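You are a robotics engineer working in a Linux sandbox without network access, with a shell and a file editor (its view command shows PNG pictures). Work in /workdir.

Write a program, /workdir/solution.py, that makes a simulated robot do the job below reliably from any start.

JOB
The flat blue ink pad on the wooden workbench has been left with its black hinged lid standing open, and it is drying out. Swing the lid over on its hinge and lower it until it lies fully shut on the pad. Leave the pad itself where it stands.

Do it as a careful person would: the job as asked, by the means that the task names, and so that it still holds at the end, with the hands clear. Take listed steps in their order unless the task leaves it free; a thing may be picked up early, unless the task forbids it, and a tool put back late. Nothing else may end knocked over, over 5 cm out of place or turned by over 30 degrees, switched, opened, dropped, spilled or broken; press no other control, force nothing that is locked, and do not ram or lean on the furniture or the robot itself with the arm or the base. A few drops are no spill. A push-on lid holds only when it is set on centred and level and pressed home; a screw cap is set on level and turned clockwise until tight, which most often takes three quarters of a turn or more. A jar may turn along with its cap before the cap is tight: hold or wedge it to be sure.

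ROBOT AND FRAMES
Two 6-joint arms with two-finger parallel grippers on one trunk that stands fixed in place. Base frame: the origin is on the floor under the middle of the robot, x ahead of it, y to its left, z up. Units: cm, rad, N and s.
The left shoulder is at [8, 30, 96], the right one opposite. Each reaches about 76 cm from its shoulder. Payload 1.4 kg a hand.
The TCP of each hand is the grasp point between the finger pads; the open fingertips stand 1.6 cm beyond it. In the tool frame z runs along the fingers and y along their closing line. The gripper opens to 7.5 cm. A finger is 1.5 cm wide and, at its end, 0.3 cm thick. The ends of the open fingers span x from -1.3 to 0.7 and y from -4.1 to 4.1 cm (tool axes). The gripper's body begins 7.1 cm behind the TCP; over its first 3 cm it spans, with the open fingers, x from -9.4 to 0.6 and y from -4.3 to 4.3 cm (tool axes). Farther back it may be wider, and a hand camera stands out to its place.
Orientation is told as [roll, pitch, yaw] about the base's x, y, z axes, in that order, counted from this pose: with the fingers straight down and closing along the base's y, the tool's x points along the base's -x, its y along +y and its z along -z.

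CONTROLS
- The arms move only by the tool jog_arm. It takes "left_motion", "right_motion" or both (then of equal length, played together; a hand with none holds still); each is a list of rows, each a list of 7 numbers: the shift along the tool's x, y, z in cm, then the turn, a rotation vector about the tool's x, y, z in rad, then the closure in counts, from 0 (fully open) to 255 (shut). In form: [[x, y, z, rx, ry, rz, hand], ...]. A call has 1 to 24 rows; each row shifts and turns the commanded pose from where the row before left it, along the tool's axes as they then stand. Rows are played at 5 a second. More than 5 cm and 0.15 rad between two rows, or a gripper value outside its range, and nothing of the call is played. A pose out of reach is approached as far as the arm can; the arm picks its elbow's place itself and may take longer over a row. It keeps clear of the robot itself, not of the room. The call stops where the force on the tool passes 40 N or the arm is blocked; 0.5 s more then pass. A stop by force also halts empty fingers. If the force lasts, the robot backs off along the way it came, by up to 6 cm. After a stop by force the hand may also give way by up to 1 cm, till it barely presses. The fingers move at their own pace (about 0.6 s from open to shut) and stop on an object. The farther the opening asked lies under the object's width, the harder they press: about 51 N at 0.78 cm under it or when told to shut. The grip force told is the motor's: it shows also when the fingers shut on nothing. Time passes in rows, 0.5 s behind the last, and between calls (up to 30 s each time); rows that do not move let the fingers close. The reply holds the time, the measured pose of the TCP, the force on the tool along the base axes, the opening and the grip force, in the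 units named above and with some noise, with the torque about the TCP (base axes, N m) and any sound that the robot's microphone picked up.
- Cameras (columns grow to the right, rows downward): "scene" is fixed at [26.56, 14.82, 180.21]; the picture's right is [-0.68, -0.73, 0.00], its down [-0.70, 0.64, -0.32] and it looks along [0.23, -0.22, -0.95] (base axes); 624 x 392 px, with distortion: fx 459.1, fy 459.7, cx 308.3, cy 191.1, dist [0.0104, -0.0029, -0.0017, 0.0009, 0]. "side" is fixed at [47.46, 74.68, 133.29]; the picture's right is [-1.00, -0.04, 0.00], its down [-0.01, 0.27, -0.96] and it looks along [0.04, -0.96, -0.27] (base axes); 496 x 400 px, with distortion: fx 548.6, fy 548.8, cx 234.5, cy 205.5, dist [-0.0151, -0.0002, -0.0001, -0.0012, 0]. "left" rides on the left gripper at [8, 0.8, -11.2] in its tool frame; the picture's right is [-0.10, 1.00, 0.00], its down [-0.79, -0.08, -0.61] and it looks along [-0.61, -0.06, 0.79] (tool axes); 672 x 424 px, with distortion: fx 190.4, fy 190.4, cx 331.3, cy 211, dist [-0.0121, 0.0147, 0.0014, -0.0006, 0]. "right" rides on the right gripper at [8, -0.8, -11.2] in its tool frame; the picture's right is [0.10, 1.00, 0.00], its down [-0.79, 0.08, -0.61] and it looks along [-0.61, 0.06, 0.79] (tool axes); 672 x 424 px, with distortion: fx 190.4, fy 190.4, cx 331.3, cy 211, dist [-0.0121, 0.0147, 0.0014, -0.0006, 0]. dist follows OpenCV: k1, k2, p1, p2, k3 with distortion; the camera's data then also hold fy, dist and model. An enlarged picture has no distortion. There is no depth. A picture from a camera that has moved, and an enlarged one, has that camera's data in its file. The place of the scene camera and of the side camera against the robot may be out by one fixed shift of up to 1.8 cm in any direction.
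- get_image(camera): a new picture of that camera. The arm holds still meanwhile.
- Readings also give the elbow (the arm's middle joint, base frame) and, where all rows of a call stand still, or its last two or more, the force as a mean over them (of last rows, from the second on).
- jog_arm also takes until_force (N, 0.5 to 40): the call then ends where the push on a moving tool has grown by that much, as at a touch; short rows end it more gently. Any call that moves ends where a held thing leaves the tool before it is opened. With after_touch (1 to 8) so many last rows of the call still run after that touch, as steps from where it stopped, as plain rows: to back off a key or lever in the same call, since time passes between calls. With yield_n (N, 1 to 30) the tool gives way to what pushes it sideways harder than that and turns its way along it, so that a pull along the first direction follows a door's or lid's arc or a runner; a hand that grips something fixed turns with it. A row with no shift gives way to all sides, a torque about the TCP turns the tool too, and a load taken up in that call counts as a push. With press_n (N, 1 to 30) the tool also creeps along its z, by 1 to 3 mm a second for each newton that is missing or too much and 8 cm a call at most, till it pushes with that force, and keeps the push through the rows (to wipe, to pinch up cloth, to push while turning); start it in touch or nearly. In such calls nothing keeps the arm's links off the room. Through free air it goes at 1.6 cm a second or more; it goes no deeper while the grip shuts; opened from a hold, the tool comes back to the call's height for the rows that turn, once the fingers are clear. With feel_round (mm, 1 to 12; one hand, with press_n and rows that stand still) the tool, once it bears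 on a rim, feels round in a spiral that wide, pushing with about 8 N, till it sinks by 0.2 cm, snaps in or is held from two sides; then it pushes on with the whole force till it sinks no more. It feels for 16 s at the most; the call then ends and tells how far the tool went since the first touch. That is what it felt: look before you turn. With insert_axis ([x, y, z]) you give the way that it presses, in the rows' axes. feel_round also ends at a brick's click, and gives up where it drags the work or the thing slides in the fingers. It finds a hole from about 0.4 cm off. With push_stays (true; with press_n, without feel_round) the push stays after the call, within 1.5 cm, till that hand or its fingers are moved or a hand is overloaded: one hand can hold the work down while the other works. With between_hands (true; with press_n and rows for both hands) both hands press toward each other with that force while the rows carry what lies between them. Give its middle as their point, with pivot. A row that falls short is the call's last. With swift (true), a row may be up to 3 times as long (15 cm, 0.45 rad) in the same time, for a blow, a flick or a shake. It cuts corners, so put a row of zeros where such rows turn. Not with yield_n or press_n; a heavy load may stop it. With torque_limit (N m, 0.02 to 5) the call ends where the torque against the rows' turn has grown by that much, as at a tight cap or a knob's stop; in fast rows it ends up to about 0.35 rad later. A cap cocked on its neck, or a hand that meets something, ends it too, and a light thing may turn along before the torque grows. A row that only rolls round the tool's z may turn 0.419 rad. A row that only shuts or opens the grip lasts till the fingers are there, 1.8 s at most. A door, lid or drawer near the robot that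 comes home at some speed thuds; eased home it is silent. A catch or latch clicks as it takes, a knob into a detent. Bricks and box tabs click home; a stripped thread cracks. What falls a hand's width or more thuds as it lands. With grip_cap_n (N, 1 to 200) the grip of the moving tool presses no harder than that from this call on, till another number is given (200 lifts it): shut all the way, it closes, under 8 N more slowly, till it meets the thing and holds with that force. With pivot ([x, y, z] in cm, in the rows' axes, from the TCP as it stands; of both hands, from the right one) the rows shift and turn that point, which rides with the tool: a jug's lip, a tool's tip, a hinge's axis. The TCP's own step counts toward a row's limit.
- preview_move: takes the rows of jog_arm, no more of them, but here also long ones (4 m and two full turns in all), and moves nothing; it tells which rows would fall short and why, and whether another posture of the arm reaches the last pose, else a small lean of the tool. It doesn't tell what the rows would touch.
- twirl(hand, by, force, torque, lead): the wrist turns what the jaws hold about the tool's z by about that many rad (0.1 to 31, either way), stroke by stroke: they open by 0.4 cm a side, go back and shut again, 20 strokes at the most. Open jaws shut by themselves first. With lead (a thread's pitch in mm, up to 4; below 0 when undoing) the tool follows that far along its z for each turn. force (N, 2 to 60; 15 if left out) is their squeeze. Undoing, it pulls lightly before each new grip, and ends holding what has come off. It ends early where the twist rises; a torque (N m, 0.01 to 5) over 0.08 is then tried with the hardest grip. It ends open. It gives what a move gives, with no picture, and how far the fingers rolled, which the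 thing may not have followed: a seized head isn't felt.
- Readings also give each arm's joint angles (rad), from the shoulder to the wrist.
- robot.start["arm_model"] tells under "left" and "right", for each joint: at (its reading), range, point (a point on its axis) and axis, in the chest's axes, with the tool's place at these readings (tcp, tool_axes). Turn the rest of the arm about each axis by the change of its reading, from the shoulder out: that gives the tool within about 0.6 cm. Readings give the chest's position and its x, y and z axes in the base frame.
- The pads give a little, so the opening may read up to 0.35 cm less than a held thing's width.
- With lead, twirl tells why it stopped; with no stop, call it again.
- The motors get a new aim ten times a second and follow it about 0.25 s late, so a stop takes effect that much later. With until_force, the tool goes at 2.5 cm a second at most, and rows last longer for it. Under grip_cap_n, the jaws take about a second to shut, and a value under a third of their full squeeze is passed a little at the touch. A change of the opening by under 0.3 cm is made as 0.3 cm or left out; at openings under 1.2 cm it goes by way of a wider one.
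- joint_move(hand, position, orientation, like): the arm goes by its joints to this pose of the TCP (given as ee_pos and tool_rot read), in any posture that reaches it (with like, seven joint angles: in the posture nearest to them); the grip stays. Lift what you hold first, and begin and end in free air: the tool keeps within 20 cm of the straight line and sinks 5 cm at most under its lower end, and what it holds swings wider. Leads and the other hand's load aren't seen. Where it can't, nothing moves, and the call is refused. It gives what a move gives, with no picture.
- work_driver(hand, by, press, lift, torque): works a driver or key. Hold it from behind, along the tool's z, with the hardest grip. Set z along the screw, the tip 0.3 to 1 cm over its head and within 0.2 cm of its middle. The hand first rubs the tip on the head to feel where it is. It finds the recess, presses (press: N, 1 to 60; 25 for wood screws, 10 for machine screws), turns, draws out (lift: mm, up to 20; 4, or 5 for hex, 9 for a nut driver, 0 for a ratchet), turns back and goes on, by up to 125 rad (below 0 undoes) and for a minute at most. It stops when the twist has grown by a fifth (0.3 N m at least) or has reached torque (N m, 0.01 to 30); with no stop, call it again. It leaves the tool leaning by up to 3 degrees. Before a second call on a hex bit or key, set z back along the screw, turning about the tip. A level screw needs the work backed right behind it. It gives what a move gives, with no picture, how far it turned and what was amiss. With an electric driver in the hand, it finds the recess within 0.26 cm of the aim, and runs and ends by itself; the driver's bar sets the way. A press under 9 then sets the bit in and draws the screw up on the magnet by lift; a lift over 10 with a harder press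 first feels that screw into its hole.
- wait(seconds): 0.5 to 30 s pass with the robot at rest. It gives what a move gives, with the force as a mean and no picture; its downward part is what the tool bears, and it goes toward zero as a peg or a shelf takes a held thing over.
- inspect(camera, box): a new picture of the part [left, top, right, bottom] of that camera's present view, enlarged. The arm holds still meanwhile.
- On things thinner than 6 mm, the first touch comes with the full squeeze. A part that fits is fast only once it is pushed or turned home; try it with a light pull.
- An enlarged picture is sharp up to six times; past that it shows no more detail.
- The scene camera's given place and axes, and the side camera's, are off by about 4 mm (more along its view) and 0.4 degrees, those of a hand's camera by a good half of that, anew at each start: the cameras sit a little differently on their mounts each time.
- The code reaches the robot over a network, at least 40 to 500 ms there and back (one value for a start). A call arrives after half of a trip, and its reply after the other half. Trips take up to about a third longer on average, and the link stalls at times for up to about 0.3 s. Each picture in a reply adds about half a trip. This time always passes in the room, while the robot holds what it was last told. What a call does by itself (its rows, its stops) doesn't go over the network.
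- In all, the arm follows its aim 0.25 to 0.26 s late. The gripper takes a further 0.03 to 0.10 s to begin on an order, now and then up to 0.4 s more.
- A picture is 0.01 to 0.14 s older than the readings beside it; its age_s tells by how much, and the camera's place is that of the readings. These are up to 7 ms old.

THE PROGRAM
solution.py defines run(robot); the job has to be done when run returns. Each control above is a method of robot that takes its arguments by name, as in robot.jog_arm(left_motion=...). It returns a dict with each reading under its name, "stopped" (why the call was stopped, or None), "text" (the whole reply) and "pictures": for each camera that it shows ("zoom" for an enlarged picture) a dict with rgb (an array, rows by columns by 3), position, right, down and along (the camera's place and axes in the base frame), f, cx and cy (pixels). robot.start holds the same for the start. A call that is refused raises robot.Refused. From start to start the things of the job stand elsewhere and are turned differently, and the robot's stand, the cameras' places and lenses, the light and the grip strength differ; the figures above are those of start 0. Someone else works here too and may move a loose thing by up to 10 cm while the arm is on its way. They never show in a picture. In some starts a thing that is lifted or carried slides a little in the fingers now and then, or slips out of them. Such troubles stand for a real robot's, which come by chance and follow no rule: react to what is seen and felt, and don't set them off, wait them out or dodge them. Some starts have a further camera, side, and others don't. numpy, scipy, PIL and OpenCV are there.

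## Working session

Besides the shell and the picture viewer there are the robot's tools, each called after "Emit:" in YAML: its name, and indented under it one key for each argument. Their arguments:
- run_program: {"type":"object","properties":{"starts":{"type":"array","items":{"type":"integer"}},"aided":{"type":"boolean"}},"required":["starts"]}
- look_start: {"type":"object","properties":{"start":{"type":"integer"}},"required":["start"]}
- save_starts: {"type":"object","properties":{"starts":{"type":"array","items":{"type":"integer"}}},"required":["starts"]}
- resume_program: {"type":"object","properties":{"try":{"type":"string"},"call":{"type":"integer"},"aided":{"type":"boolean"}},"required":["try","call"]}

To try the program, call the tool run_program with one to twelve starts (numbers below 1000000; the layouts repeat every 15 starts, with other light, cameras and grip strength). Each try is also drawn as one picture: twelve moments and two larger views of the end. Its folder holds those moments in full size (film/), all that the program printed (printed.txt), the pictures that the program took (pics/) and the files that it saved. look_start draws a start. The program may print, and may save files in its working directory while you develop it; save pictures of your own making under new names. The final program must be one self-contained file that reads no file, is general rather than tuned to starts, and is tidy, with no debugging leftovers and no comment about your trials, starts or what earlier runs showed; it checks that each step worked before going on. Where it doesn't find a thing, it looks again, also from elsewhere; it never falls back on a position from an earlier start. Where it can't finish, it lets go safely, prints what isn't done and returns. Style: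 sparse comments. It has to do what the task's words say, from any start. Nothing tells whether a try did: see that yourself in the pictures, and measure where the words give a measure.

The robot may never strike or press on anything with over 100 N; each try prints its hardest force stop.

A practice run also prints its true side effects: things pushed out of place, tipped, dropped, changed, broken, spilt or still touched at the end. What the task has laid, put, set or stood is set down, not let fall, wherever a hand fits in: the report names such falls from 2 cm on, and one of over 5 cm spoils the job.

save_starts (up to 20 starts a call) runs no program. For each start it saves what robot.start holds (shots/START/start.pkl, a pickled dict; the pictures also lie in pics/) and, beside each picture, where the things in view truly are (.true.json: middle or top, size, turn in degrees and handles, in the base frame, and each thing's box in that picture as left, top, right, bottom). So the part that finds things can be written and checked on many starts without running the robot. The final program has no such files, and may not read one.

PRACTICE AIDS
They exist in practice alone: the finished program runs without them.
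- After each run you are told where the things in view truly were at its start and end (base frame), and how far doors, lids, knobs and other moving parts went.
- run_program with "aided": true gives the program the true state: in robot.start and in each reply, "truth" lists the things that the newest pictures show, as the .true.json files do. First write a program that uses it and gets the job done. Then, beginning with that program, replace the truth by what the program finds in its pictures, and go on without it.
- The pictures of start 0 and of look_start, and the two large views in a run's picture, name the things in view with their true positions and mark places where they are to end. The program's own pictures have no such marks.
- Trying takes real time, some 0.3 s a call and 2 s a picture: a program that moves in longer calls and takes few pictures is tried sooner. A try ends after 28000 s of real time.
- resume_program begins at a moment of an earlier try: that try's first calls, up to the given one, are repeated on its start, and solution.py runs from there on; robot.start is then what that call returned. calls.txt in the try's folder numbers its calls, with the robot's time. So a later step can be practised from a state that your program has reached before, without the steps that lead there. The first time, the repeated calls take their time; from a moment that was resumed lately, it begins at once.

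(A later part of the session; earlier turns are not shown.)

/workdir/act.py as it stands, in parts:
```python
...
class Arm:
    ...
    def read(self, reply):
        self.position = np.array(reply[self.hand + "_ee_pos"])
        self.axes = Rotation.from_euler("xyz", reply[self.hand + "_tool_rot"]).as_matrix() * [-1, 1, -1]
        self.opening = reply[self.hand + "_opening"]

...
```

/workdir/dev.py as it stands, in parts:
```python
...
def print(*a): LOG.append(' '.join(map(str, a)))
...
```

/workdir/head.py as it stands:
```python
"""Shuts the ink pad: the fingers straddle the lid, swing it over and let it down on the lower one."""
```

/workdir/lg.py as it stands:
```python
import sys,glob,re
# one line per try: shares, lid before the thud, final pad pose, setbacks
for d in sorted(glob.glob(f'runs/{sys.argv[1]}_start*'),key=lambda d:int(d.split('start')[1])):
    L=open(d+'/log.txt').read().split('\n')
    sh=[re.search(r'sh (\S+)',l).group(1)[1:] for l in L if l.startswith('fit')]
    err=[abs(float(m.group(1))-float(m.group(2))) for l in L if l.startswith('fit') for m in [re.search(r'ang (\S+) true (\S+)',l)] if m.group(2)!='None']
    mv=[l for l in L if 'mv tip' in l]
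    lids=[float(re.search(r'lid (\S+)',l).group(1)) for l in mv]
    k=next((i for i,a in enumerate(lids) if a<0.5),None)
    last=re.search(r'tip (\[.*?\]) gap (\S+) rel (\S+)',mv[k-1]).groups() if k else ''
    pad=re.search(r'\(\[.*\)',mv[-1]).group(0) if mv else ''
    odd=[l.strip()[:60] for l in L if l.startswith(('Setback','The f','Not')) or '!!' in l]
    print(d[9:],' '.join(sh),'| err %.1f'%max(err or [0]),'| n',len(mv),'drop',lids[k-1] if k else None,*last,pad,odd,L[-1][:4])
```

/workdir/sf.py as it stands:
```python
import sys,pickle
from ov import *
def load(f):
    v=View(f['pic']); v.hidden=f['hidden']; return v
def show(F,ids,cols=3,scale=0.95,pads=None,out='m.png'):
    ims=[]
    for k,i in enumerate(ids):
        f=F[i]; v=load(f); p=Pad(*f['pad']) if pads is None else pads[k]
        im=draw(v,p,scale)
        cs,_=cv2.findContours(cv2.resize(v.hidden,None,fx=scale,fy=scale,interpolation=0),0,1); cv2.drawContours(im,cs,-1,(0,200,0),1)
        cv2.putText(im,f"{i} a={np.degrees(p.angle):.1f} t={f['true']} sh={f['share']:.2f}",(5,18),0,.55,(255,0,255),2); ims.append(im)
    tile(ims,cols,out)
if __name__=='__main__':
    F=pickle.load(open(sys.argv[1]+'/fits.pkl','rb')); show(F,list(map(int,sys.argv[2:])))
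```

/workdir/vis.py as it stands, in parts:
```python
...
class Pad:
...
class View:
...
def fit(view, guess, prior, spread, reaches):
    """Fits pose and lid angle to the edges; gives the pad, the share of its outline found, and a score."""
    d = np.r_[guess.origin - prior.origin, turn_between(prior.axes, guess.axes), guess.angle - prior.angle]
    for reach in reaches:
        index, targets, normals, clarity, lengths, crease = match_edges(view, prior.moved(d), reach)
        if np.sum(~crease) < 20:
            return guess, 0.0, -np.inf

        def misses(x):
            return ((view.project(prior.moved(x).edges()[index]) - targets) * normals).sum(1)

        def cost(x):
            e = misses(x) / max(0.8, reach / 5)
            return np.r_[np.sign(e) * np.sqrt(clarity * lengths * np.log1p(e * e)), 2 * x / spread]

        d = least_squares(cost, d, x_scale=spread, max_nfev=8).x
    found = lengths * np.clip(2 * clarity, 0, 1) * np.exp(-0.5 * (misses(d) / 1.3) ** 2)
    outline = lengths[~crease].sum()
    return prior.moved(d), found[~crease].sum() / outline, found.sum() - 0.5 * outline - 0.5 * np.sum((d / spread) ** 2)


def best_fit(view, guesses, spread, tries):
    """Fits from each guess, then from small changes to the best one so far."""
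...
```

Emit:
run_program:
  starts: [6,7,9,10]
  aided: true

```text
start 6: the program ran to its end; ended at 105 s after 67 calls; force stops 0; side effects: none; picture: runs/015_start6/film.png
truly, at the start (base frame, cm): ink pad lid middle [63.0, -10.7, 94.4], turned to 92.2 degrees (shut 0.0, open 180.0); stock card middle [54.8, 21.0, 90.0], turned -90.0 degrees; boxed bulb middle [57.8, 37.0, 95.7], turned -77.0 degrees; boxed bulb middle [54.8, 48.0, 95.7], turned -90.0 degrees; stock card middle [53.8, 5.0, 90.0], turned -85.0 degrees; right dispatch bench drawer middle [64.5, -15.9, 77.8], slid to 0.0 (shut 0.0, open 41.5); ink pad middle [63.0, -6.4, 90.7], turned -180.0 degrees; rubber stamp middle [73.8, 25.3, 93.9], turned -90.0 degrees; boxed bulb middle [56.8, 60.0, 95.7], turned -78.0 degrees; desk fan speed dial middle [67.3, -52.0, 94.7], turned to 0.0 degrees (shut 0.0, open 120.0); sponge middle [76.8, -23.0, 91.6]; front open carton flap middle [75.3, 40.0, 107.8], turned to 135.0 degrees (shut 0.0, open 150.0); desk fan middle [74.3, -52.0, 109.9], turned -90.0 degrees
truly, at the end (base frame, cm): ink pad lid middle [63.0, -6.4, 91.4], turned to -0.0 degrees (shut 0.0, open 180.0); stock card middle [54.8, 21.0, 90.0], turned -90.0 degrees; boxed bulb middle [57.8, 37.0, 95.7], turned -77.0 degrees; boxed bulb middle [54.8, 48.0, 95.7], turned -90.0 degrees; stock card middle [53.8, 5.0, 90.0], turned -85.0 degrees; rubber stamp middle [73.8, 25.3, 93.9], turned -90.0 degrees; ink pad middle [63.0, -6.4, 90.7], turned -180.0 degrees; boxed bulb middle [56.8, 60.0, 95.7], turned -78.0 degrees; desk fan speed dial middle [67.3, -52.0, 94.7], turned to 0.0 degrees (shut 0.0, open 120.0); right dispatch bench drawer middle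 [64.5, -15.9, 77.8], slid to 0.0 (shut 0.0, open 41.5); sponge middle [76.8, -23.0, 91.6]; desk fan vanes middle [70.1, -52.0, 116.5], turned to 0.0 degrees (shut 0.0, open 180.0); desk fan middle [74.3, -52.0, 109.9], turned -90.0 degrees; front open carton flap middle [75.3, 40.0, 107.8], turned to 135.0 degrees (shut 0.0, open 150.0)
truly, parts that move: ink pad lid turns from 0 (shut) to 180 (open) degrees: 92.2 at the start, -0 to 92.2 on the way, -0 at the end; right dispatch bench drawer slides from 0 (shut) to 415 (open) mm: 0 at the start, 0 to 0 on the way, 0 at the end; desk fan speed dial turns from 0 (shut) to 120 (open) degrees: 0 at the start, 0 to 0 on the way, 0 at the end; front open carton flap turns from 0 (shut) to 150 (open) degrees: 135 at the start, 135 to 135 on the way, 135 at the end; right open carton flap turns from 0 (shut) to 150 (open) degrees: 118 at the start, 118 to 118 on the way, 118 at the end; desk fan vanes turns from 0 (shut) to 180 (open) degrees: 0 at the start, 0 to 0 on the way, 0 at the end
Done: the lid lies shut on the pad.

start 7: the program ran to its end; ended at 94 s after 66 calls; force stops 0; side effects: none; picture: runs/015_start7/film.png
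truly, at the start (base frame, cm): ink pad lid middle [63.0, -5.7, 94.4], turned to 92.2 degrees (shut 0.0, open 180.0); stock card middle [54.8, 26.0, 90.0], turned -90.0 degrees; boxed bulb middle [57.8, 42.0, 95.7], turned -77.0 degrees; stock card middle [53.8, 10.0, 90.0], turned -85.0 degrees; boxed bulb middle [54.8, 53.0, 95.7], turned -90.0 degrees; desk fan speed dial middle [67.3, -47.0, 94.7], turned to 0.0 degrees (shut 0.0, open 120.0); right dispatch bench drawer middle [64.5, -10.9, 77.8], slid to 0.0 (shut 0.0, open 41.5); rubber stamp middle [68.3, 14.0, 93.9], turned -90.0 degrees; ink pad middle [63.0, -1.4, 90.7], turned -180.0 degrees; sponge middle [76.8, -18.0, 91.6]; boxed bulb middle [56.8, 65.0, 95.7], turned -78.0 degrees; desk fan middle [74.3, -47.0, 109.9], turned -90.0 degrees; front open carton flap middle [75.3, 45.0, 107.8], turned to 135.0 degrees (shut 0.0, open 150.0); desk fan vanes middle [70.1, -47.0, 116.5], turned to 0.0 degrees (shut 0.0, open 180.0)
truly, at the end (base frame, cm): ink pad lid middle [63.1, -1.4, 91.4], turned to -0.0 degrees (shut 0.0, open 180.0); stock card middle [54.8, 26.0, 90.0], turned -90.0 degrees; boxed bulb middle [57.8, 42.0, 95.7], turned -77.0 degrees; stock card middle [53.8, 10.0, 90.0], turned -85.0 degrees; boxed bulb middle [54.8, 53.0, 95.7], turned -90.0 degrees; desk fan speed dial middle [67.3, -47.0, 94.7], turned to 0.0 degrees (shut 0.0, open 120.0); rubber stamp middle [68.3, 14.0, 93.9], turned -90.0 degrees; desk fan vanes middle [70.1, -47.0, 116.5], turned to 0.0 degrees (shut 0.0, open 180.0); desk fan middle [74.3, -47.0, 109.9], turned -90.0 degrees; ink pad middle [63.1, -1.4, 90.7], turned 180.0 degrees; sponge middle [76.8, -18.0, 91.6]; boxed bulb middle [56.8, 65.0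, 95.7], turned -78.0 degrees; right dispatch bench drawer middle [64.5, -10.9, 77.8], slid to 0.0 (shut 0.0, open 41.5); front open carton flap middle [75.3, 45.0, 107.8], turned to 135.0 degrees (shut 0.0, open 150.0)
truly, parts that move: ink pad lid turns from 0 (shut) to 180 (open) degrees: 92.2 at the start, -0 to 92.2 on the way, -0 at the end; desk fan speed dial turns from 0 (shut) to 120 (open) degrees: 0 at the start, 0 to 0 on the way, 0 at the end; right dispatch bench drawer slides from 0 (shut) to 415 (open) mm: 0 at the start, 0 to 0 on the way, 0 at the end; front open carton flap turns from 0 (shut) to 150 (open) degrees: 135 at the start, 135 to 135 on the way, 135 at the end; desk fan vanes turns from 0 (shut) to 180 (open) degrees: 0 at the start, 0 to 0 on the way, 0 at the end; right open carton flap turns from 0 (shut) to 150 (open) degrees: 118 at the start, 118 to 118 on the way, 118 at the end
Done: the lid lies shut on the pad.

start 9: the program ran to its end; ended at 73 s after 60 calls; force stops 0; side effects: none; picture: runs/015_start9/film.png
truly, at the start (base frame, cm): ink pad lid middle [63.0, -10.7, 94.4], turned to 92.2 degrees (shut 0.0, open 180.0); stock card middle [54.8, 21.0, 90.0], turned -90.0 degrees; boxed bulb middle [57.8, 37.0, 95.7], turned -77.0 degrees; boxed bulb middle [54.8, 48.0, 95.7], turned -90.0 degrees; stock card middle [53.8, 5.0, 90.0], turned -85.0 degrees; right dispatch bench drawer middle [64.5, -15.9, 77.8], slid to 0.0 (shut 0.0, open 41.5); rubber stamp middle [61.8, 9.0, 93.9], turned -90.0 degrees; ink pad middle [63.0, -6.4, 90.7], turned -180.0 degrees; boxed bulb middle [56.8, 60.0, 95.7], turned -78.0 degrees; desk fan speed dial middle [67.3, -52.0, 94.7], turned to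 0.0 degrees (shut 0.0, open 120.0); sponge middle [76.8, -23.0, 91.6]; front open carton flap middle [75.3, 40.0, 107.8], turned to 135.0 degrees (shut 0.0, open 150.0); desk fan middle [74.3, -52.0, 109.9], turned -90.0 degrees
truly, at the end (base frame, cm): ink pad lid middle [63.0, -6.4, 91.4], turned to -0.0 degrees (shut 0.0, open 180.0); stock card middle [54.8, 21.0, 90.0], turned -90.0 degrees; boxed bulb middle [57.8, 37.0, 95.7], turned -77.0 degrees; boxed bulb middle [54.8, 48.0, 95.7], turned -90.0 degrees; stock card middle [53.8, 5.0, 90.0], turned -85.0 degrees; rubber stamp middle [61.8, 9.0, 93.9], turned -90.0 degrees; boxed bulb middle [56.8, 60.0, 95.7], turned -78.0 degrees; ink pad middle [63.0, -6.4, 90.7], turned -180.0 degrees; desk fan speed dial middle [67.3, -52.0, 94.7], turned to 0.0 degrees (shut 0.0, open 120.0); desk fan vanes middle [70.1, -52.0, 116.5], turned to 0.0 degrees (shut 0.0, open 180.0); right dispatch bench drawer middle [64.5, -15.9, 77.8], slid to 0.0 (shut 0.0, open 41.5); sponge middle [76.8, -23.0, 91.6]; desk fan middle [74.3, -52.0, 109.9], turned -90.0 degrees; front open carton flap middle [75.3, 40.0, 107.8], turned to 135.0 degrees (shut 0.0, open 150.0)
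truly, parts that move: ink pad lid turns from 0 (shut) to 180 (open) degrees: 92.2 at the start, -0 to 92.2 on the way, -0 at the end; right dispatch bench drawer slides from 0 (shut) to 415 (open) mm: 0 at the start, 0 to 0 on the way, 0 at the end; desk fan speed dial turns from 0 (shut) to 120 (open) degrees: 0 at the start, 0 to 0 on the way, 0 at the end; front open carton flap turns from 0 (shut) to 150 (open) degrees: 135 at the start, 135 to 135 on the way, 135 at the end; right open carton flap turns from 0 (shut) to 150 (open) degrees: 118 at the start, 118 to 118 on the way, 118 at the end; desk fan vanes turns from 0 (shut) to 180 (open) degrees: 0 at the start, 0 to 0 on the way, 0 at the end
Done: the lid lies shut on the pad.

start 10: the program ran to its end; ended at 76 s after 64 calls; force stops 0; side effects: none; picture: runs/015_start10/film.png
truly, at the start (base frame, cm): ink pad lid middle [63.0, -15.7, 94.4], turned to 92.2 degrees (shut 0.0, open 180.0); boxed bulb middle [57.8, 32.0, 95.7], turned -77.0 degrees; stock card middle [54.8, 16.0, 90.0], turned -90.0 degrees; boxed bulb middle [54.8, 43.0, 95.7], turned -90.0 degrees; right dispatch bench drawer middle [64.5, -20.9, 77.8], slid to 0.0 (shut 0.0, open 41.5); ink pad middle [63.0, -11.4, 90.7], turned -180.0 degrees; boxed bulb middle [56.8, 55.0, 95.7], turned -78.0 degrees; stock card middle [53.8, 0.0, 90.0], turned -85.0 degrees; sponge middle [76.8, -28.0, 91.6]; rubber stamp middle [73.8, -11.6, 93.9], turned -90.0 degrees; desk fan speed dial middle [67.3, -57.0, 94.7], turned to 0.0 degrees (shut 0.0, open 120.0); front open carton flap middle [75.3, 35.0, 107.8], turned to 135.0 degrees (shut 0.0, open 150.0); left dispatch bench drawer middle [64.5, 64.9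, 77.8], slid to 0.0 (shut 0.0, open 41.5)
truly, at the end (base frame, cm): ink pad lid middle [63.0, -11.4, 91.4], turned to -0.0 degrees (shut 0.0, open 180.0); boxed bulb middle [57.8, 32.0, 95.7], turned -77.0 degrees; stock card middle [54.8, 16.0, 90.0], turned -90.0 degrees; boxed bulb middle [54.8, 43.0, 95.7], turned -90.0 degrees; boxed bulb middle [56.8, 55.0, 95.7], turned -78.0 degrees; ink pad middle [63.0, -11.4, 90.7], turned -180.0 degrees; stock card middle [53.8, 0.0, 90.0], turned -85.0 degrees; right dispatch bench drawer middle [64.5, -20.9, 77.8], slid to 0.0 (shut 0.0, open 41.5); sponge middle [76.8, -28.0, 91.6]; desk fan speed dial middle [67.3, -57.0, 94.7], turned to 0.0 degrees (shut 0.0, open 120.0); rubber stamp middle [73.8, -11.6, 93.9], turned -90.0 degrees; front open carton flap middle [75.3, 35.0, 107.8], turned to 135.0 degrees (shut 0.0, open 150.0); desk fan vanes middle [70.1, -57.0, 116.5], turned to 0.0 degrees (shut 0.0, open 180.0); desk fan middle [74.3, -57.0, 109.9], turned -90.0 degrees; left dispatch bench drawer middle [64.5, 64.9, 77.8], slid to 0.0 (shut 0.0, open 41.5)
truly, parts that move: ink pad lid turns from 0 (shut) to 180 (open) degrees: 92.2 at the start, -0 to 92.2 on the way, -0 at the end; right dispatch bench drawer slides from 0 (shut) to 415 (open) mm: 0 at the start, 0 to 0 on the way, 0 at the end; desk fan speed dial turns from 0 (shut) to 120 (open) degrees: 0 at the start, 0 to 0 on the way, 0 at the end; front open carton flap turns from 0 (shut) to 150 (open) degrees: 135 at the start, 135 to 135 on the way, 135 at the end; left dispatch bench drawer slides from 0 (shut) to 415 (open) mm: 0 at the start, 0 to 0 on the way, 0 at the end; right open carton flap turns from 0 (shut) to 150 (open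) degrees: 118 at the start, 118 to 118 on the way, 118 at the end; desk fan vanes turns from 0 (shut) to 180 (open) degrees: 0 at the start, 0 to 0 on the way, 0 at the end
Done: the lid lies shut on the pad.
```

```bash
cd /workdir && python3 lg.py 015; cat runs/015_start6/log.txt | cut -c1-110; echo; cat runs/015_start7/log.txt | cut -c1-110
```

```text
start6 .94 .85 .83 .78 .79 .83 .80 .78 .79 .75 .72 .89 | err 0.8 | n 30 drop 1.7 [-0.29  6.61  0.24] 5.5 0.65 ([63.0, -6.4, 90.7], -180.0) ["!! jog_arm ['heard: thud']"] Done
start7 .96 .85 .90 .82 .83 .82 .81 .83 .78 .77 .90 | err 0.5 | n 29 drop 3.9 [-0.07  6.55  0.3 ] 5.5 0.40 ([63.1, -1.4, 90.7], 180.0) ["!! jog_arm ['heard: thud']"] Done
start9 .74 .84 .84 .82 .82 .78 .79 .80 .68 .64 .77 | err 0.5 | n 27 drop 2.6 [-0.11  6.65  0.32] 6.2 0.48 ([63.0, -6.4, 90.7], -180.0) ["!! jog_arm ['heard: thud']"] Done
start10 .92 .90 .76 .75 .77 .75 .80 .81 .72 .69 .59 | err 4.5 | n 25 drop 6.5 [0.09 6.53 0.63] 5.8 0.50 ([63.0, -11.4, 90.7], -180.0) ["!! jog_arm ['heard: thud']"] Done

fit0 [ 63.4  -10.85  90.  ] rot [-0.  -0.1 -0.5] ang 92.0 true 92.2 sh 0.94 tip  2.0s
plan right 55 [1. 0. 0.]
cal 7.5 [ 0.11 -0.22 -0.1 ]
fit1 [63.17 -9.24 92.17] rot [ 0.8 -2.  -0. ] ang 92.9 true 92.2 sh 0.85 tip [-5.74  1.44  8.5 ] 3.4s
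fit2 [63.24 -9.41 92.07] rot [ 1.3 -2.3  1.4] ang 91.4 true 92.2 sh 0.83 tip [-2.69  1.63  6.44] 0.5s
fit3 [62.96 -9.63 92.1 ] rot [ 0.8 -2.3 -0.2] ang 92.3 true 92.2 sh 0.78 tip [-1.3   1.01  4.75] 0.5s
fit4 [62.87 -9.32 92.12] rot [ 0.8 -2.3  0. ] ang 92.3 true 92.2 sh 0.79 tip [-0.83  0.74  5.56] 0.5s
fit5 [63.04 -9.59 91.97] rot [ 0.7 -2.2 -0.3] ang 92.5 true 92.2 sh 0.83 tip [1.76 1.55 6.27] 0.5s
fit6 [63.   -9.65 91.96] rot [ 0.7 -2.2 -0.3] ang 92.4 true 92.2 sh 0.80 tip [2.05 1.28 5.59] 0.5s
fit7 [62.86 -9.32 91.93] rot [ 0.7 -2.1  0.1] ang 90.5 true 90.4 sh 0.78 tip [2.2  1.94 4.98] 0.8s
fit8 [62.85 -9.21 91.84] rot [ 1.  -2.3  0. ] ang 68.3 true 68.3 sh 0.79 tip [1.73 3.76 4.16] 0.9s
   mv tip [1.49 5.08 2.53] gap 3.3 rel 0.43 rest 35.9 lid 35.3 ([63.0, -6.4, 90.7], 180.0) 
fit9 [62.83 -9.1  91.75] rot [ 1.2 -2.6  0.2] ang 35.9 true 35.3 sh 0.75 tip [1.54 5.01 2.64] 0.8s
   mv tip [1.57 5.07 2.65] gap 3.3 rel 0.45 rest 37.3 lid 35.4 ([63.0, -6.4, 90.7], 180.0) 
   mv tip [1.54 5.25 2.71] gap 3.3 rel 0.54 rest 36.6 lid 34.7 ([63.0, -6.4, 90.7], 180.0) 
   mv tip [1.41 5.43 2.68] gap 3.3 rel 0.69 rest 34.6 lid 33.0 ([63.0, -6.4, 90.7], 180.0) 
   mv tip [1.32 5.43 2.38] gap 3.3 rel 0.51 rest 31.9 lid 30.2 ([63.0, -6.4, 90.7], 180.0) 
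   mv tip [1.34 5.48 2.36] gap 3.3 rel 0.47 rest 31.6 lid 30.0 ([63.0, -6.4, 90.7], 180.0) 
   mv tip [1.26 5.56 2.32] gap 3.3 rel 0.52 rest 30.4 lid 29.1 ([63.0, -6.4, 90.7], 180.0) 
   mv tip [1.06 5.73 2.12] gap 3.3 rel 0.61 rest 26.9 lid 26.0 ([63.0, -6.4, 90.7], 180.0) 
   mv tip [1.01 5.84 2.04] gap 3.3 rel 0.61 rest 25.5 lid 25.1 ([63.0, -6.4, 90.7], 180.0) 
   mv tip [0.88 5.9  1.85] gap 3.3 rel 0.60 rest 22.9 lid 23.0 ([63.0, -6.4, 90.7], 180.0) 
   mv tip [0.8  6.01 1.8 ] gap 3.3 rel 0.67 rest 21.6 lid 21.9 ([63.0, -6.4, 90.7], 180.0) 
fit10 [62.8  -8.93 91.69] rot [ 0.9 -2.8 -0.8] ang 21.9 true 21.8 sh 0.72 tip [0.73 5.75 1.9 ] 0.8s
   mv tip [0.69 6.07 1.44] gap 3.6 rel 0.47 rest 17.6 lid 18.6 ([63.0, -6.4, 90.7], 180.0) 
   mv tip [0.61 6.15 1.35] gap 3.9 rel 0.48 rest 16.2 lid 17.0 ([63.0, -6.4, 90.7], 180.0) 
   mv tip [0.49 6.27 1.19] gap 4.3 rel 0.49 rest 13.8 lid 14.8 ([63.0, -6.4, 90.7], 180.0) 
   mv tip [0.39 6.36 1.05] gap 4.6 rel 0.49 rest 11.8 lid 13.2 ([63.0, -6.4, 90.7], 180.0) 
   mv tip [0.41 6.39 1.04] gap 4.9 rel 0.45 rest 11.7 lid 12.4 ([63.0, -6.4, 90.7], 180.0) 
   mv tip [0.38 6.44 1.03] gap 4.9 rel 0.48 rest 11.4 lid 12.1 ([63.0, -6.4, 90.7], 180.0) 
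   mv tip [0.34 6.5  1.01] gap 4.9 rel 0.52 rest 10.9 lid 11.7 ([63.0, -6.4, 90.7], 180.0) 
   mv tip [0.34 6.5  1.  ] gap 4.9 rel 0.51 rest 10.8 lid 11.6 ([63.0, -6.4, 90.7], 180.0) 
   mv tip [0.31 6.53 0.99] gap 4.9 rel 0.55 rest 10.4 lid 11.2 ([63.0, -6.4, 90.7], 180.0) 
   mv tip [0.15 6.42 0.7 ] gap 4.9 rel 0.49 rest 7.1 lid 8.5 ([63.0, -6.4, 90.7], -180.0) 
   mv tip [0.02 6.42 0.59] gap 4.9 rel 0.56 rest 5.4 lid 7.0 ([63.0, -6.4, 90.7], -180.0) 
   mv tip [0.02 6.42 0.58] gap 4.9 rel 0.55 rest 5.3 lid 6.9 ([63.0, -6.4, 90.7], -180.0) 
   mv tip [0.01 6.42 0.57] gap 4.9 rel 0.56 rest 5.2 lid 6.8 ([63.0, -6.4, 90.7], -180.0) 
   mv tip [-0.09  6.43  0.46] gap 4.9 rel 0.58 rest 3.5 lid 5.0 ([63.0, -6.4, 90.7], -180.0) 
   mv tip [-0.12  6.47  0.46] gap 4.9 rel 0.62 rest 3.3 lid 4.8 ([63.0, -6.4, 90.7], -180.0) 
   mv tip [-0.2   6.54  0.35] gap 5.2 rel 0.63 rest 1.8 lid 3.3 ([63.0, -6.4, 90.7], -180.0) 
   mv tip [-0.29  6.61  0.24] gap 5.5 rel 0.65 rest 0.4 lid 1.7 ([63.0, -6.4, 90.7], -180.0) 
   !! jog_arm ['heard: thud']
   mv tip [-0.36  6.7   0.12] gap 5.8 rel 0.63 rest -1.1 lid -0.0 ([63.0, -6.4, 90.7], -180.0) HEARD
   mv tip [-2.32  6.69  1.42] gap 5.8 rel 4.70 rest -1.3 lid -0.0 ([63.0, -6.4, 90.7], -180.0) 
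fit11 [62.51 -9.22 92.05] rot [ 1.8 -1.6  0.4] ang -0.3 true -0.0 sh 0.89 tip [-5.27  7.16  3.22] 0.8s
Done: the lid lies shut on the pad.


fit0 [63.6  -6.34 89.49] rot [ 0.   0.  -0.6] ang 91.8 true 92.2 sh 0.96 tip  1.9s
plan right 55 [1. 0. 0.]
cal 7.5 [-0.14  0.14  0.15]
fit1 [63.09 -4.02 91.94] rot [ 3.9 -1.8 -1.3] ang 92.7 true 92.2 sh 0.85 tip [-5.44  0.91  8.09] 3.4s
fit2 [63.03 -4.38 91.95] rot [ 4.  -1.8 -1.1] ang 91.9 true 92.2 sh 0.90 tip [-2.66  1.62  6.26] 0.5s
fit3 [63.01 -4.51 91.99] rot [ 3.7 -1.9 -1.5] ang 92.3 true 92.2 sh 0.82 tip [-1.4   1.04  5.03] 0.5s
fit4 [63.   -4.49 92.  ] rot [ 3.7 -1.9 -1.5] ang 92.4 true 92.2 sh 0.83 tip [-1.09  1.1   5.57] 0.5s
fit5 [63.09 -4.41 91.91] rot [ 3.6 -1.9 -1.5] ang 92.4 true 92.2 sh 0.82 tip [2.01 1.1  6.12] 0.5s
fit6 [62.86 -4.15 91.65] rot [ 3.7 -1.9 -1.2] ang 88.7 true 88.6 sh 0.81 tip [2.41 2.23 5.29] 0.9s
fit7 [62.78 -4.13 91.41] rot [ 4.  -2.1 -1.2] ang 67.4 true 67.2 sh 0.83 tip [1.82 3.97 4.33] 0.8s
fit8 [62.66 -4.19 91.19] rot [ 4.1 -2.1 -1. ] ang 48.6 true 48.3 sh 0.78 tip [1.78 5.   3.32] 0.8s
   mv tip [1.59 5.16 2.96] gap 3.3 rel 0.68 rest 39.2 lid 37.5 ([63.0, -1.4, 90.7], -180.0) 
   mv tip [1.57 5.27 2.9 ] gap 3.3 rel 0.65 rest 37.9 lid 36.1 ([63.0, -1.4, 90.7], 180.0) 
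   mv tip [1.46 5.26 2.69] gap 3.3 rel 0.59 rest 35.9 lid 33.6 ([63.0, -1.4, 90.7], -180.0) 
   mv tip [1.35 5.37 2.52] gap 3.3 rel 0.59 rest 33.5 lid 31.5 ([63.0, -1.4, 90.7], -180.0) 
   mv tip [1.25 5.48 2.49] gap 3.3 rel 0.70 rest 32.0 lid 30.4 ([63.0, -1.4, 90.7], 180.0) 
   mv tip [1.16 5.57 2.37] gap 3.3 rel 0.71 rest 30.2 lid 29.0 ([63.0, -1.4, 90.7], 180.0) 
   mv tip [1.11 5.55 2.21] gap 3.3 rel 0.63 rest 28.6 lid 27.7 ([63.0, -1.4, 90.7], 180.0) 
   mv tip [1.06 5.61 2.1 ] gap 3.3 rel 0.59 rest 27.1 lid 26.4 ([63.0, -1.4, 90.7], 180.0) 
   mv tip [0.92 5.76 2.05] gap 3.3 rel 0.72 rest 25.3 lid 24.8 ([63.0, -1.4, 90.7], 180.0) 
   mv tip [0.87 5.85 1.85] gap 3.3 rel 0.60 rest 23.0 lid 23.4 ([63.0, -1.4, 90.7], 180.0) 
   mv tip [0.84 5.88 1.8 ] gap 3.3 rel 0.59 rest 22.3 lid 22.4 ([63.0, -1.4, 90.7], 180.0) 
   mv tip [0.75 5.98 1.69] gap 3.3 rel 0.60 rest 20.4 lid 21.4 ([63.0, -1.4, 90.7], 180.0) 
fit9 [62.68 -4.16 91.05] rot [ 3.9 -2.4 -1.4] ang 21.6 true 21.2 sh 0.77 tip [0.71 5.93 1.84] 0.8s
   mv tip [0.64 5.99 1.42] gap 3.6 rel 0.50 rest 17.4 lid 18.5 ([63.0, -1.4, 90.7], -180.0) 
   mv tip [0.54 6.01 1.19] gap 3.9 rel 0.41 rest 14.7 lid 16.2 ([63.0, -1.4, 90.7], -180.0) 
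   mv tip [0.41 6.13 1.03] gap 4.3 rel 0.45 rest 12.2 lid 14.1 ([63.0, -1.4, 90.7], -180.0) 
   mv tip [0.36 6.17 0.91] gap 4.6 rel 0.39 rest 10.6 lid 12.5 ([63.0, -1.4, 90.7], -180.0) 
   mv tip [0.28 6.24 0.8 ] gap 4.9 rel 0.39 rest 9.1 lid 10.9 ([63.0, -1.4, 90.7], -180.0) 
   mv tip [0.17 6.36 0.65] gap 5.2 rel 0.40 rest 6.9 lid 9.2 ([63.0, -1.4, 90.7], -180.0) 
   mv tip [0.14 6.5  0.58] gap 5.5 rel 0.37 rest 5.9 lid 7.6 ([63.1, -1.4, 90.7], 180.0) 
   mv tip [0.14 6.5  0.57] gap 5.5 rel 0.36 rest 5.9 lid 7.4 ([63.1, -1.4, 90.7], 180.0) 
   mv tip [0.13 6.5  0.57] gap 5.5 rel 0.38 rest 5.8 lid 7.3 ([63.1, -1.4, 90.7], 180.0) 
   mv tip [0.03 6.49 0.41] gap 5.5 rel 0.36 rest 3.8 lid 5.5 ([63.1, -1.4, 90.7], 180.0) 
   mv tip [0.03 6.49 0.4 ] gap 5.5 rel 0.35 rest 3.7 lid 5.4 ([63.1, -1.4, 90.7], 180.0) 
   mv tip [0.03 6.49 0.4 ] gap 5.5 rel 0.35 rest 3.7 lid 5.3 ([63.1, -1.4, 90.7], 180.0) 
   mv tip [0.02 6.49 0.4 ] gap 5.5 rel 0.37 rest 3.7 lid 5.2 ([63.1, -1.4, 90.7], 180.0) 
   mv tip [-0.07  6.55  0.3 ] gap 5.5 rel 0.40 rest 2.3 lid 3.9 ([63.1, -1.4, 90.7], 180.0) 
   !! jog_arm ['heard: thud']
   mv tip [-0.26  6.51  0.12] gap 5.8 rel 0.49 rest -0.6 lid -0.0 ([63.1, -1.4, 90.7], 180.0) HEARD
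   mv tip [-0.37  6.59 -0.03] gap 6.2 rel 0.50 rest -2.5 lid -0.0 ([63.1, -1.4, 90.7], 180.0) 
   mv tip [-2.36  6.7   0.76] gap 6.2 rel 4.07 rest -7.4 lid -0.0 ([63.1, -1.4, 90.7], 180.0) 
fit10 [62.36 -4.35 91.33] rot [ 4.8 -1.4 -1.1] ang -0.3 true -0.0 sh 0.90 tip [-5.35  7.04  2.75] 0.8s
Done: the lid lies shut on the pad.
```

View /workdir/runs/015_start6/film.png

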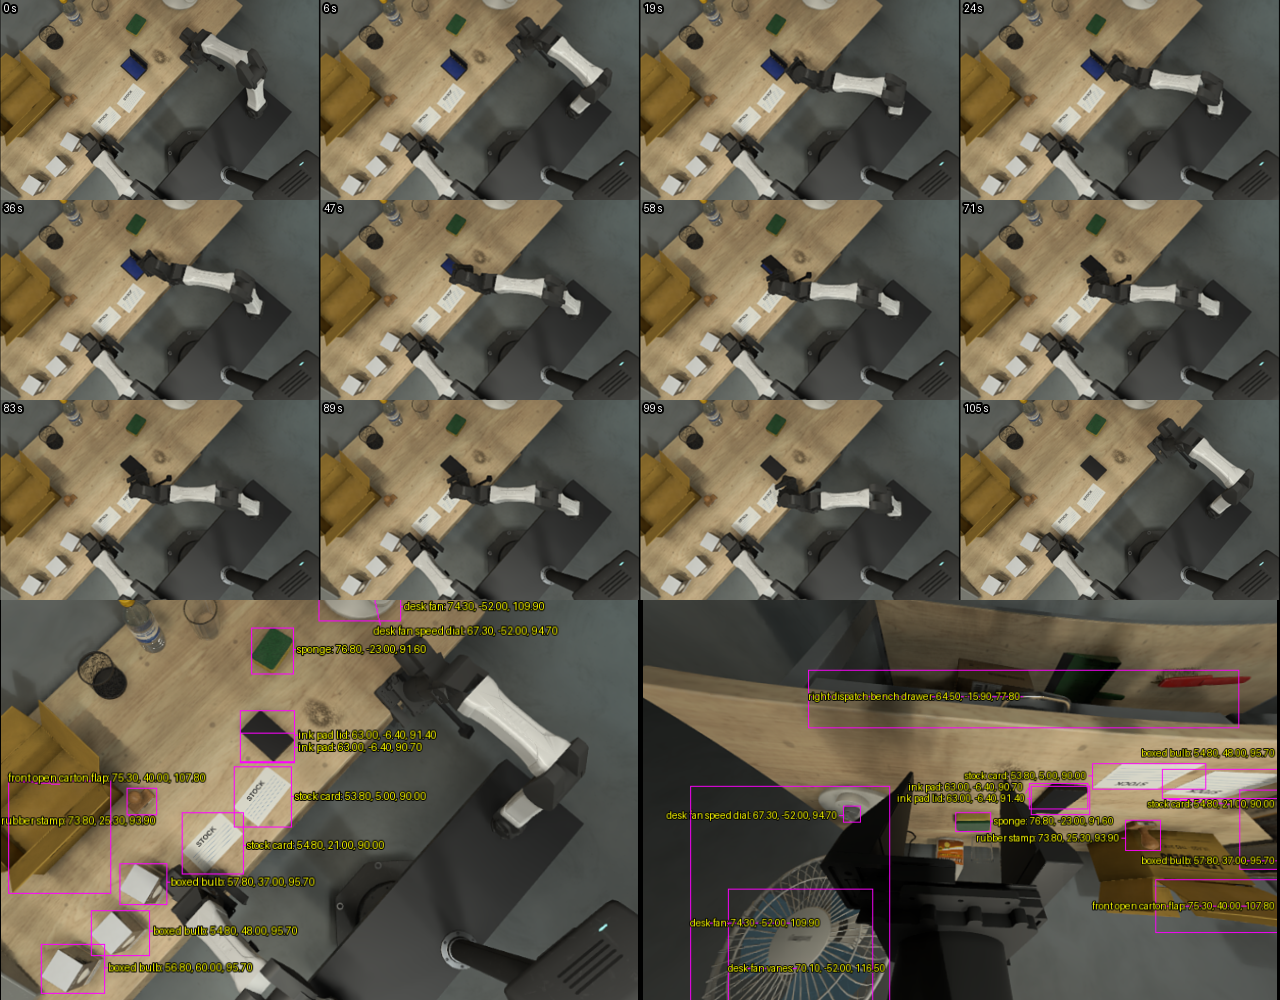

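```bash
cd /workdir && grep -h "^fit" runs/015_start9/log.txt runs/015_start10/log.txt | cut -c1-120 && cat > lastfit.py <<'EOF'
from sf import *
import glob
F=[pickle.load(open(d+'/fits.pkl','rb'))[-1] for r in sys.argv[1:] for d in sorted(glob.glob(f'runs/{r}_start*'))]
show(F,range(len(F)),2 if len(F)<5 else 3,1.2 if len(F)<5 else .8)
EOF
python3 lastfit.py 015
```

```text
fit0 [63.68 -9.71 90.15] rot [ 0.1 -0.2  0.1] ang 92.5 true 92.2 sh 0.74 tip  2.0s
fit1 [63.29 -9.9  90.55] rot [ 1.4  0.2 -0.9] ang 92.7 true 92.2 sh 0.84 tip [-5.88  3.29  9.66] 3.2s
fit2 [ 63.1  -10.14  90.73] rot [ 1.5  0.2 -1.2] ang 92.3 true 92.2 sh 0.84 tip [-2.61  1.21  6.09] 0.5s
fit3 [ 63.1  -10.11  90.76] rot [ 1.4  0.1 -1.2] ang 92.3 true 92.2 sh 0.82 tip [-1.46  0.93  4.99] 0.5s
fit4 [ 63.07 -10.09  90.75] rot [ 1.4  0.2 -1.2] ang 92.3 true 92.2 sh 0.82 tip [-1.06  1.19  5.77] 0.5s
fit5 [ 63.1  -10.06  90.75] rot [ 1.3  0.2 -1.2] ang 92.4 true 92.2 sh 0.78 tip [1.98 1.08 5.68] 0.5s
fit6 [62.96 -9.8  90.72] rot [ 1.3  0.2 -0.9] ang 88.7 true 88.5 sh 0.79 tip [2.19 2.16 5.14] 0.9s
fit7 [62.96 -9.88 90.63] rot [ 1.5 -0.  -0.9] ang 66.5 true 66.5 sh 0.80 tip [1.71 4.02 4.1 ] 0.8s
fit8 [62.95 -9.89 90.56] rot [ 1.4 -0.2 -0.9] ang 36.3 true 36.0 sh 0.68 tip [1.57 5.01 2.68] 0.8s
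fit9 [62.95 -9.96 90.52] rot [ 1.4 -0.1 -1. ] ang 19.8 true 19.6 sh 0.64 tip [0.72 6.17 1.62] 0.9s
fit10 [ 62.97 -10.01  90.54] rot [ 1.6 -0.  -1. ] ang -0.1 true -0.0 sh 0.77 tip [-5.47  7.26  2.81] 0.8s
fit0 [ 62.77 -14.84  89.75] rot [-0.2  0.3  0.3] ang 92.1 true 92.2 sh 0.92 tip  2.0s
fit1 [ 62.74 -16.07  87.71] rot [-0.8  4.3 -0.6] ang 92.3 true 92.2 sh 0.90 tip [-7.07  3.87 11.79] 3.5s
fit2 [ 63.07 -16.    87.98] rot [-0.4  5.2 -1.2] ang 92.5 true 92.2 sh 0.76 tip [-3.47  0.89  5.36] 0.5s
fit3 [ 63.1  -15.94  88.22] rot [-0.3  5.3 -1.2] ang 92.4 true 92.2 sh 0.75 tip [-1.22  0.95  4.91] 0.5s
fit4 [ 63.04 -15.93  88.22] rot [-0.3  5.4 -1.3] ang 92.5 true 92.2 sh 0.77 tip [-1.11  1.07  5.53] 0.5s
fit5 [ 63.11 -15.84  88.55] rot [-0.2  5.4 -1.2] ang 92.4 true 92.2 sh 0.75 tip [1.91 1.   5.26] 0.5s
fit6 [ 63.06 -15.7   88.62] rot [-0.5  5.2 -0.9] ang 87.1 true 87.0 sh 0.80 tip [2.12 2.37 5.05] 0.8s
fit7 [ 63.21 -15.8   88.6 ] rot [-0.7  5.  -0.9] ang 66.9 true 66.8 sh 0.81 tip [1.54 3.96 4.12] 0.8s
fit8 [ 63.38 -15.86  88.58] rot [-1.   4.8 -0.7] ang 38.9 true 38.7 sh 0.72 tip [1.57 5.18 3.22] 0.8s
fit9 [ 63.5  -15.89  88.53] rot [-1.   4.8 -0.6] ang 20.9 true 20.7 sh 0.69 tip [0.66 5.93 1.73] 0.8s
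fit10 [ 62.91 -15.95  88.6 ] rot [-1.4  3.9 -0.9] ang -4.5 true -0.0 sh 0.59 tip [-4.81  7.23  3.12] 0.8s
```

View /workdir/m.png

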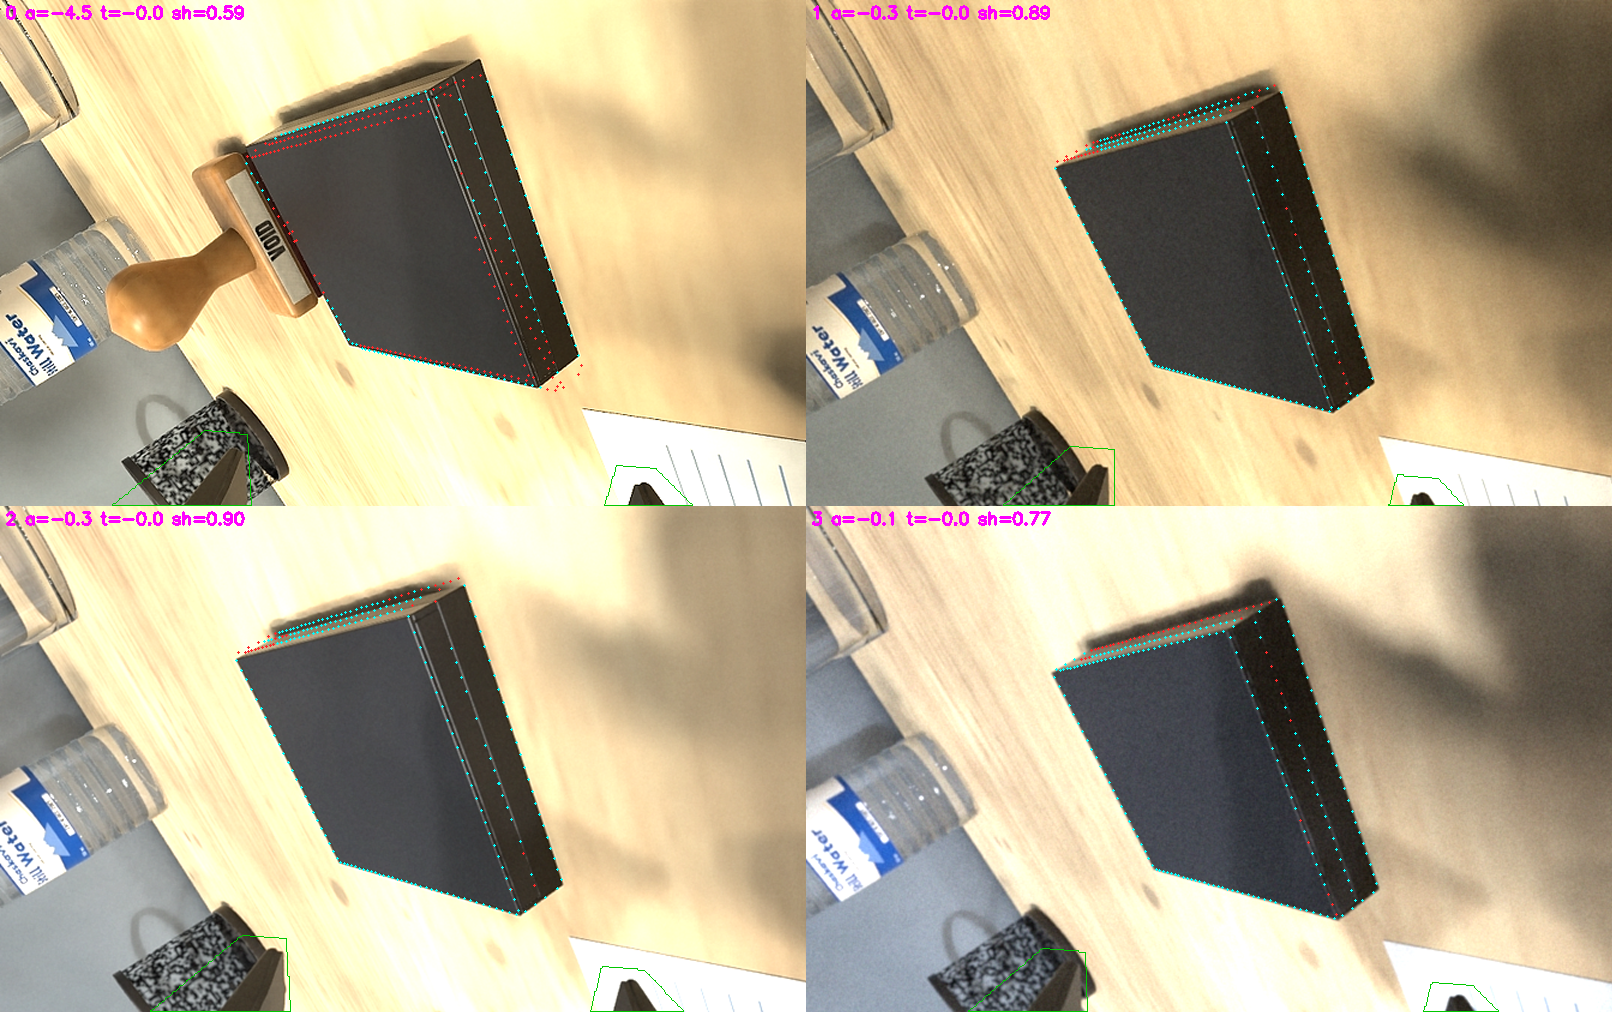

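```bash
cd /workdir && cp vis.py vis_v2.py && python3 - <<'EOF'
s=open('vis.py').read()
a='''        d = least_squares(cost, d, x_scale=spread, max_nfev=8).x
'''
b='''        d = least_squares(cost, np.maximum(d, least + 1e-3), bounds=(least, np.inf), x_scale=spread, max_nfev=8).x
'''
assert a in s
s=s.replace(a,b)
a='''    for reach in reaches:
        index, targets'''
assert a in s
s=s.replace(a,'''    least = np.r_[np.full(6, -np.inf), -0.02 - prior.angle]
'''+a)
open('vis.py','w').write(s)
EOF
cat > t_all.py <<'EOF'
import sys,pickle,glob,time
exec(open('head.py').read()+open('vis.py').read())
from multiprocessing import Pool
np.set_printoptions(precision=2,suppress=True,linewidth=200)
def load(f):
    v=View(f['pic']); v.hidden=f['hidden']; return v
def job(d):
    F=pickle.load(open(d+'/fits.pkl','rb')); out=[]
    for i,f in enumerate(F):
        if f['true'] is not None and f['true']<MAXA:
            G=[Pad(*g) for g in f['guesses']]; old=Pad(*f['pad'])
            pad,sh=best_fit(load(f),G,f['spread'],TR)
            out.append('%d t%.0f d%.2f a%.1f/%.1f sh%.2f/%.2f'%(i,f['true'],np.linalg.norm(pad.origin-old.origin),np.degrees(pad.angle),np.degrees(old.angle),sh,f['share']))
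    return d[5:]+' '+' | '.join(out)
MAXA=float(sys.argv.pop(1)); TR=int(sys.argv.pop(1))
D=sorted(sum([glob.glob(f'runs/{r}_start*') for r in sys.argv[1:]],[]))
with Pool(2) as P: print('\n'.join(P.map(job,D)))
EOF
python3 t_all.py 50 8 015; python3 t_all.py 50 24 015; python3 t_all.py 1 12 010 011
```

```text
015_start10 8 t39 d0.00 a38.9/38.9 sh0.72/0.72 | 9 t21 d0.00 a20.9/20.9 sh0.69/0.69 | 10 t-0 d0.80 a-1.1/-4.5 sh0.69/0.59
015_start6 9 t35 d0.00 a35.9/35.9 sh0.75/0.75 | 10 t22 d0.00 a21.9/21.9 sh0.72/0.72 | 11 t-0 d0.00 a-0.3/-0.3 sh0.89/0.89
015_start7 8 t48 d0.00 a48.6/48.6 sh0.78/0.78 | 9 t21 d0.00 a21.6/21.6 sh0.77/0.77 | 10 t-0 d0.00 a-0.3/-0.3 sh0.90/0.90
015_start9 8 t36 d0.00 a36.3/36.3 sh0.68/0.68 | 9 t20 d0.00 a19.8/19.8 sh0.64/0.64 | 10 t-0 d0.01 a-0.1/-0.1 sh0.77/0.77
015_start10 8 t39 d0.00 a38.9/38.9 sh0.72/0.72 | 9 t21 d0.00 a20.9/20.9 sh0.70/0.69 | 10 t-0 d0.56 a-0.3/-4.5 sh0.78/0.59
015_start6 9 t35 d0.00 a35.9/35.9 sh0.75/0.75 | 10 t22 d0.18 a22.2/21.9 sh0.66/0.72 | 11 t-0 d0.00 a-0.3/-0.3 sh0.89/0.89
015_start7 8 t48 d0.00 a48.6/48.6 sh0.78/0.78 | 9 t21 d0.00 a21.6/21.6 sh0.77/0.77 | 10 t-0 d0.36 a0.0/-0.3 sh0.79/0.90
015_start9 8 t36 d0.00 a36.3/36.3 sh0.68/0.68 | 9 t20 d0.00 a19.8/19.8 sh0.64/0.64 | 10 t-0 d0.01 a-0.1/-0.1 sh0.77/0.77
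010_start0 10 t-0 d0.00 a0.1/0.1 sh1.00/1.00
010_start2 11 t-0 d0.00 a1.4/1.4 sh0.96/0.96
010_start4 13 t-0 d0.00 a0.4/0.4 sh0.99/0.99
010_start6 15 t-0 d0.07 a-0.4/-0.3 sh0.99/0.99
010_start7 11 t-0 d0.03 a-1.1/-0.7 sh0.92/0.92
010_start8 11 t-0 d0.00 a0.1/0.1 sh0.99/0.99
011_start10 13 t-0 d0.00 a-0.3/-0.3 sh1.00/1.00
011_start11 10 t-0 d0.00 a0.2/0.2 sh1.00/1.00
011_start6 11 t-0 d0.00 a-0.2/-0.2 sh0.99/0.99
011_start7 11 t-0 d0.01 a-1.1/-1.4 sh0.92/0.90
011_start9 10 t-0 d0.61 a-0.1/-2.1 sh0.66/0.51 | 11 t-0 d3.92 a-0.4/-0.9 sh0.68/0.74
```

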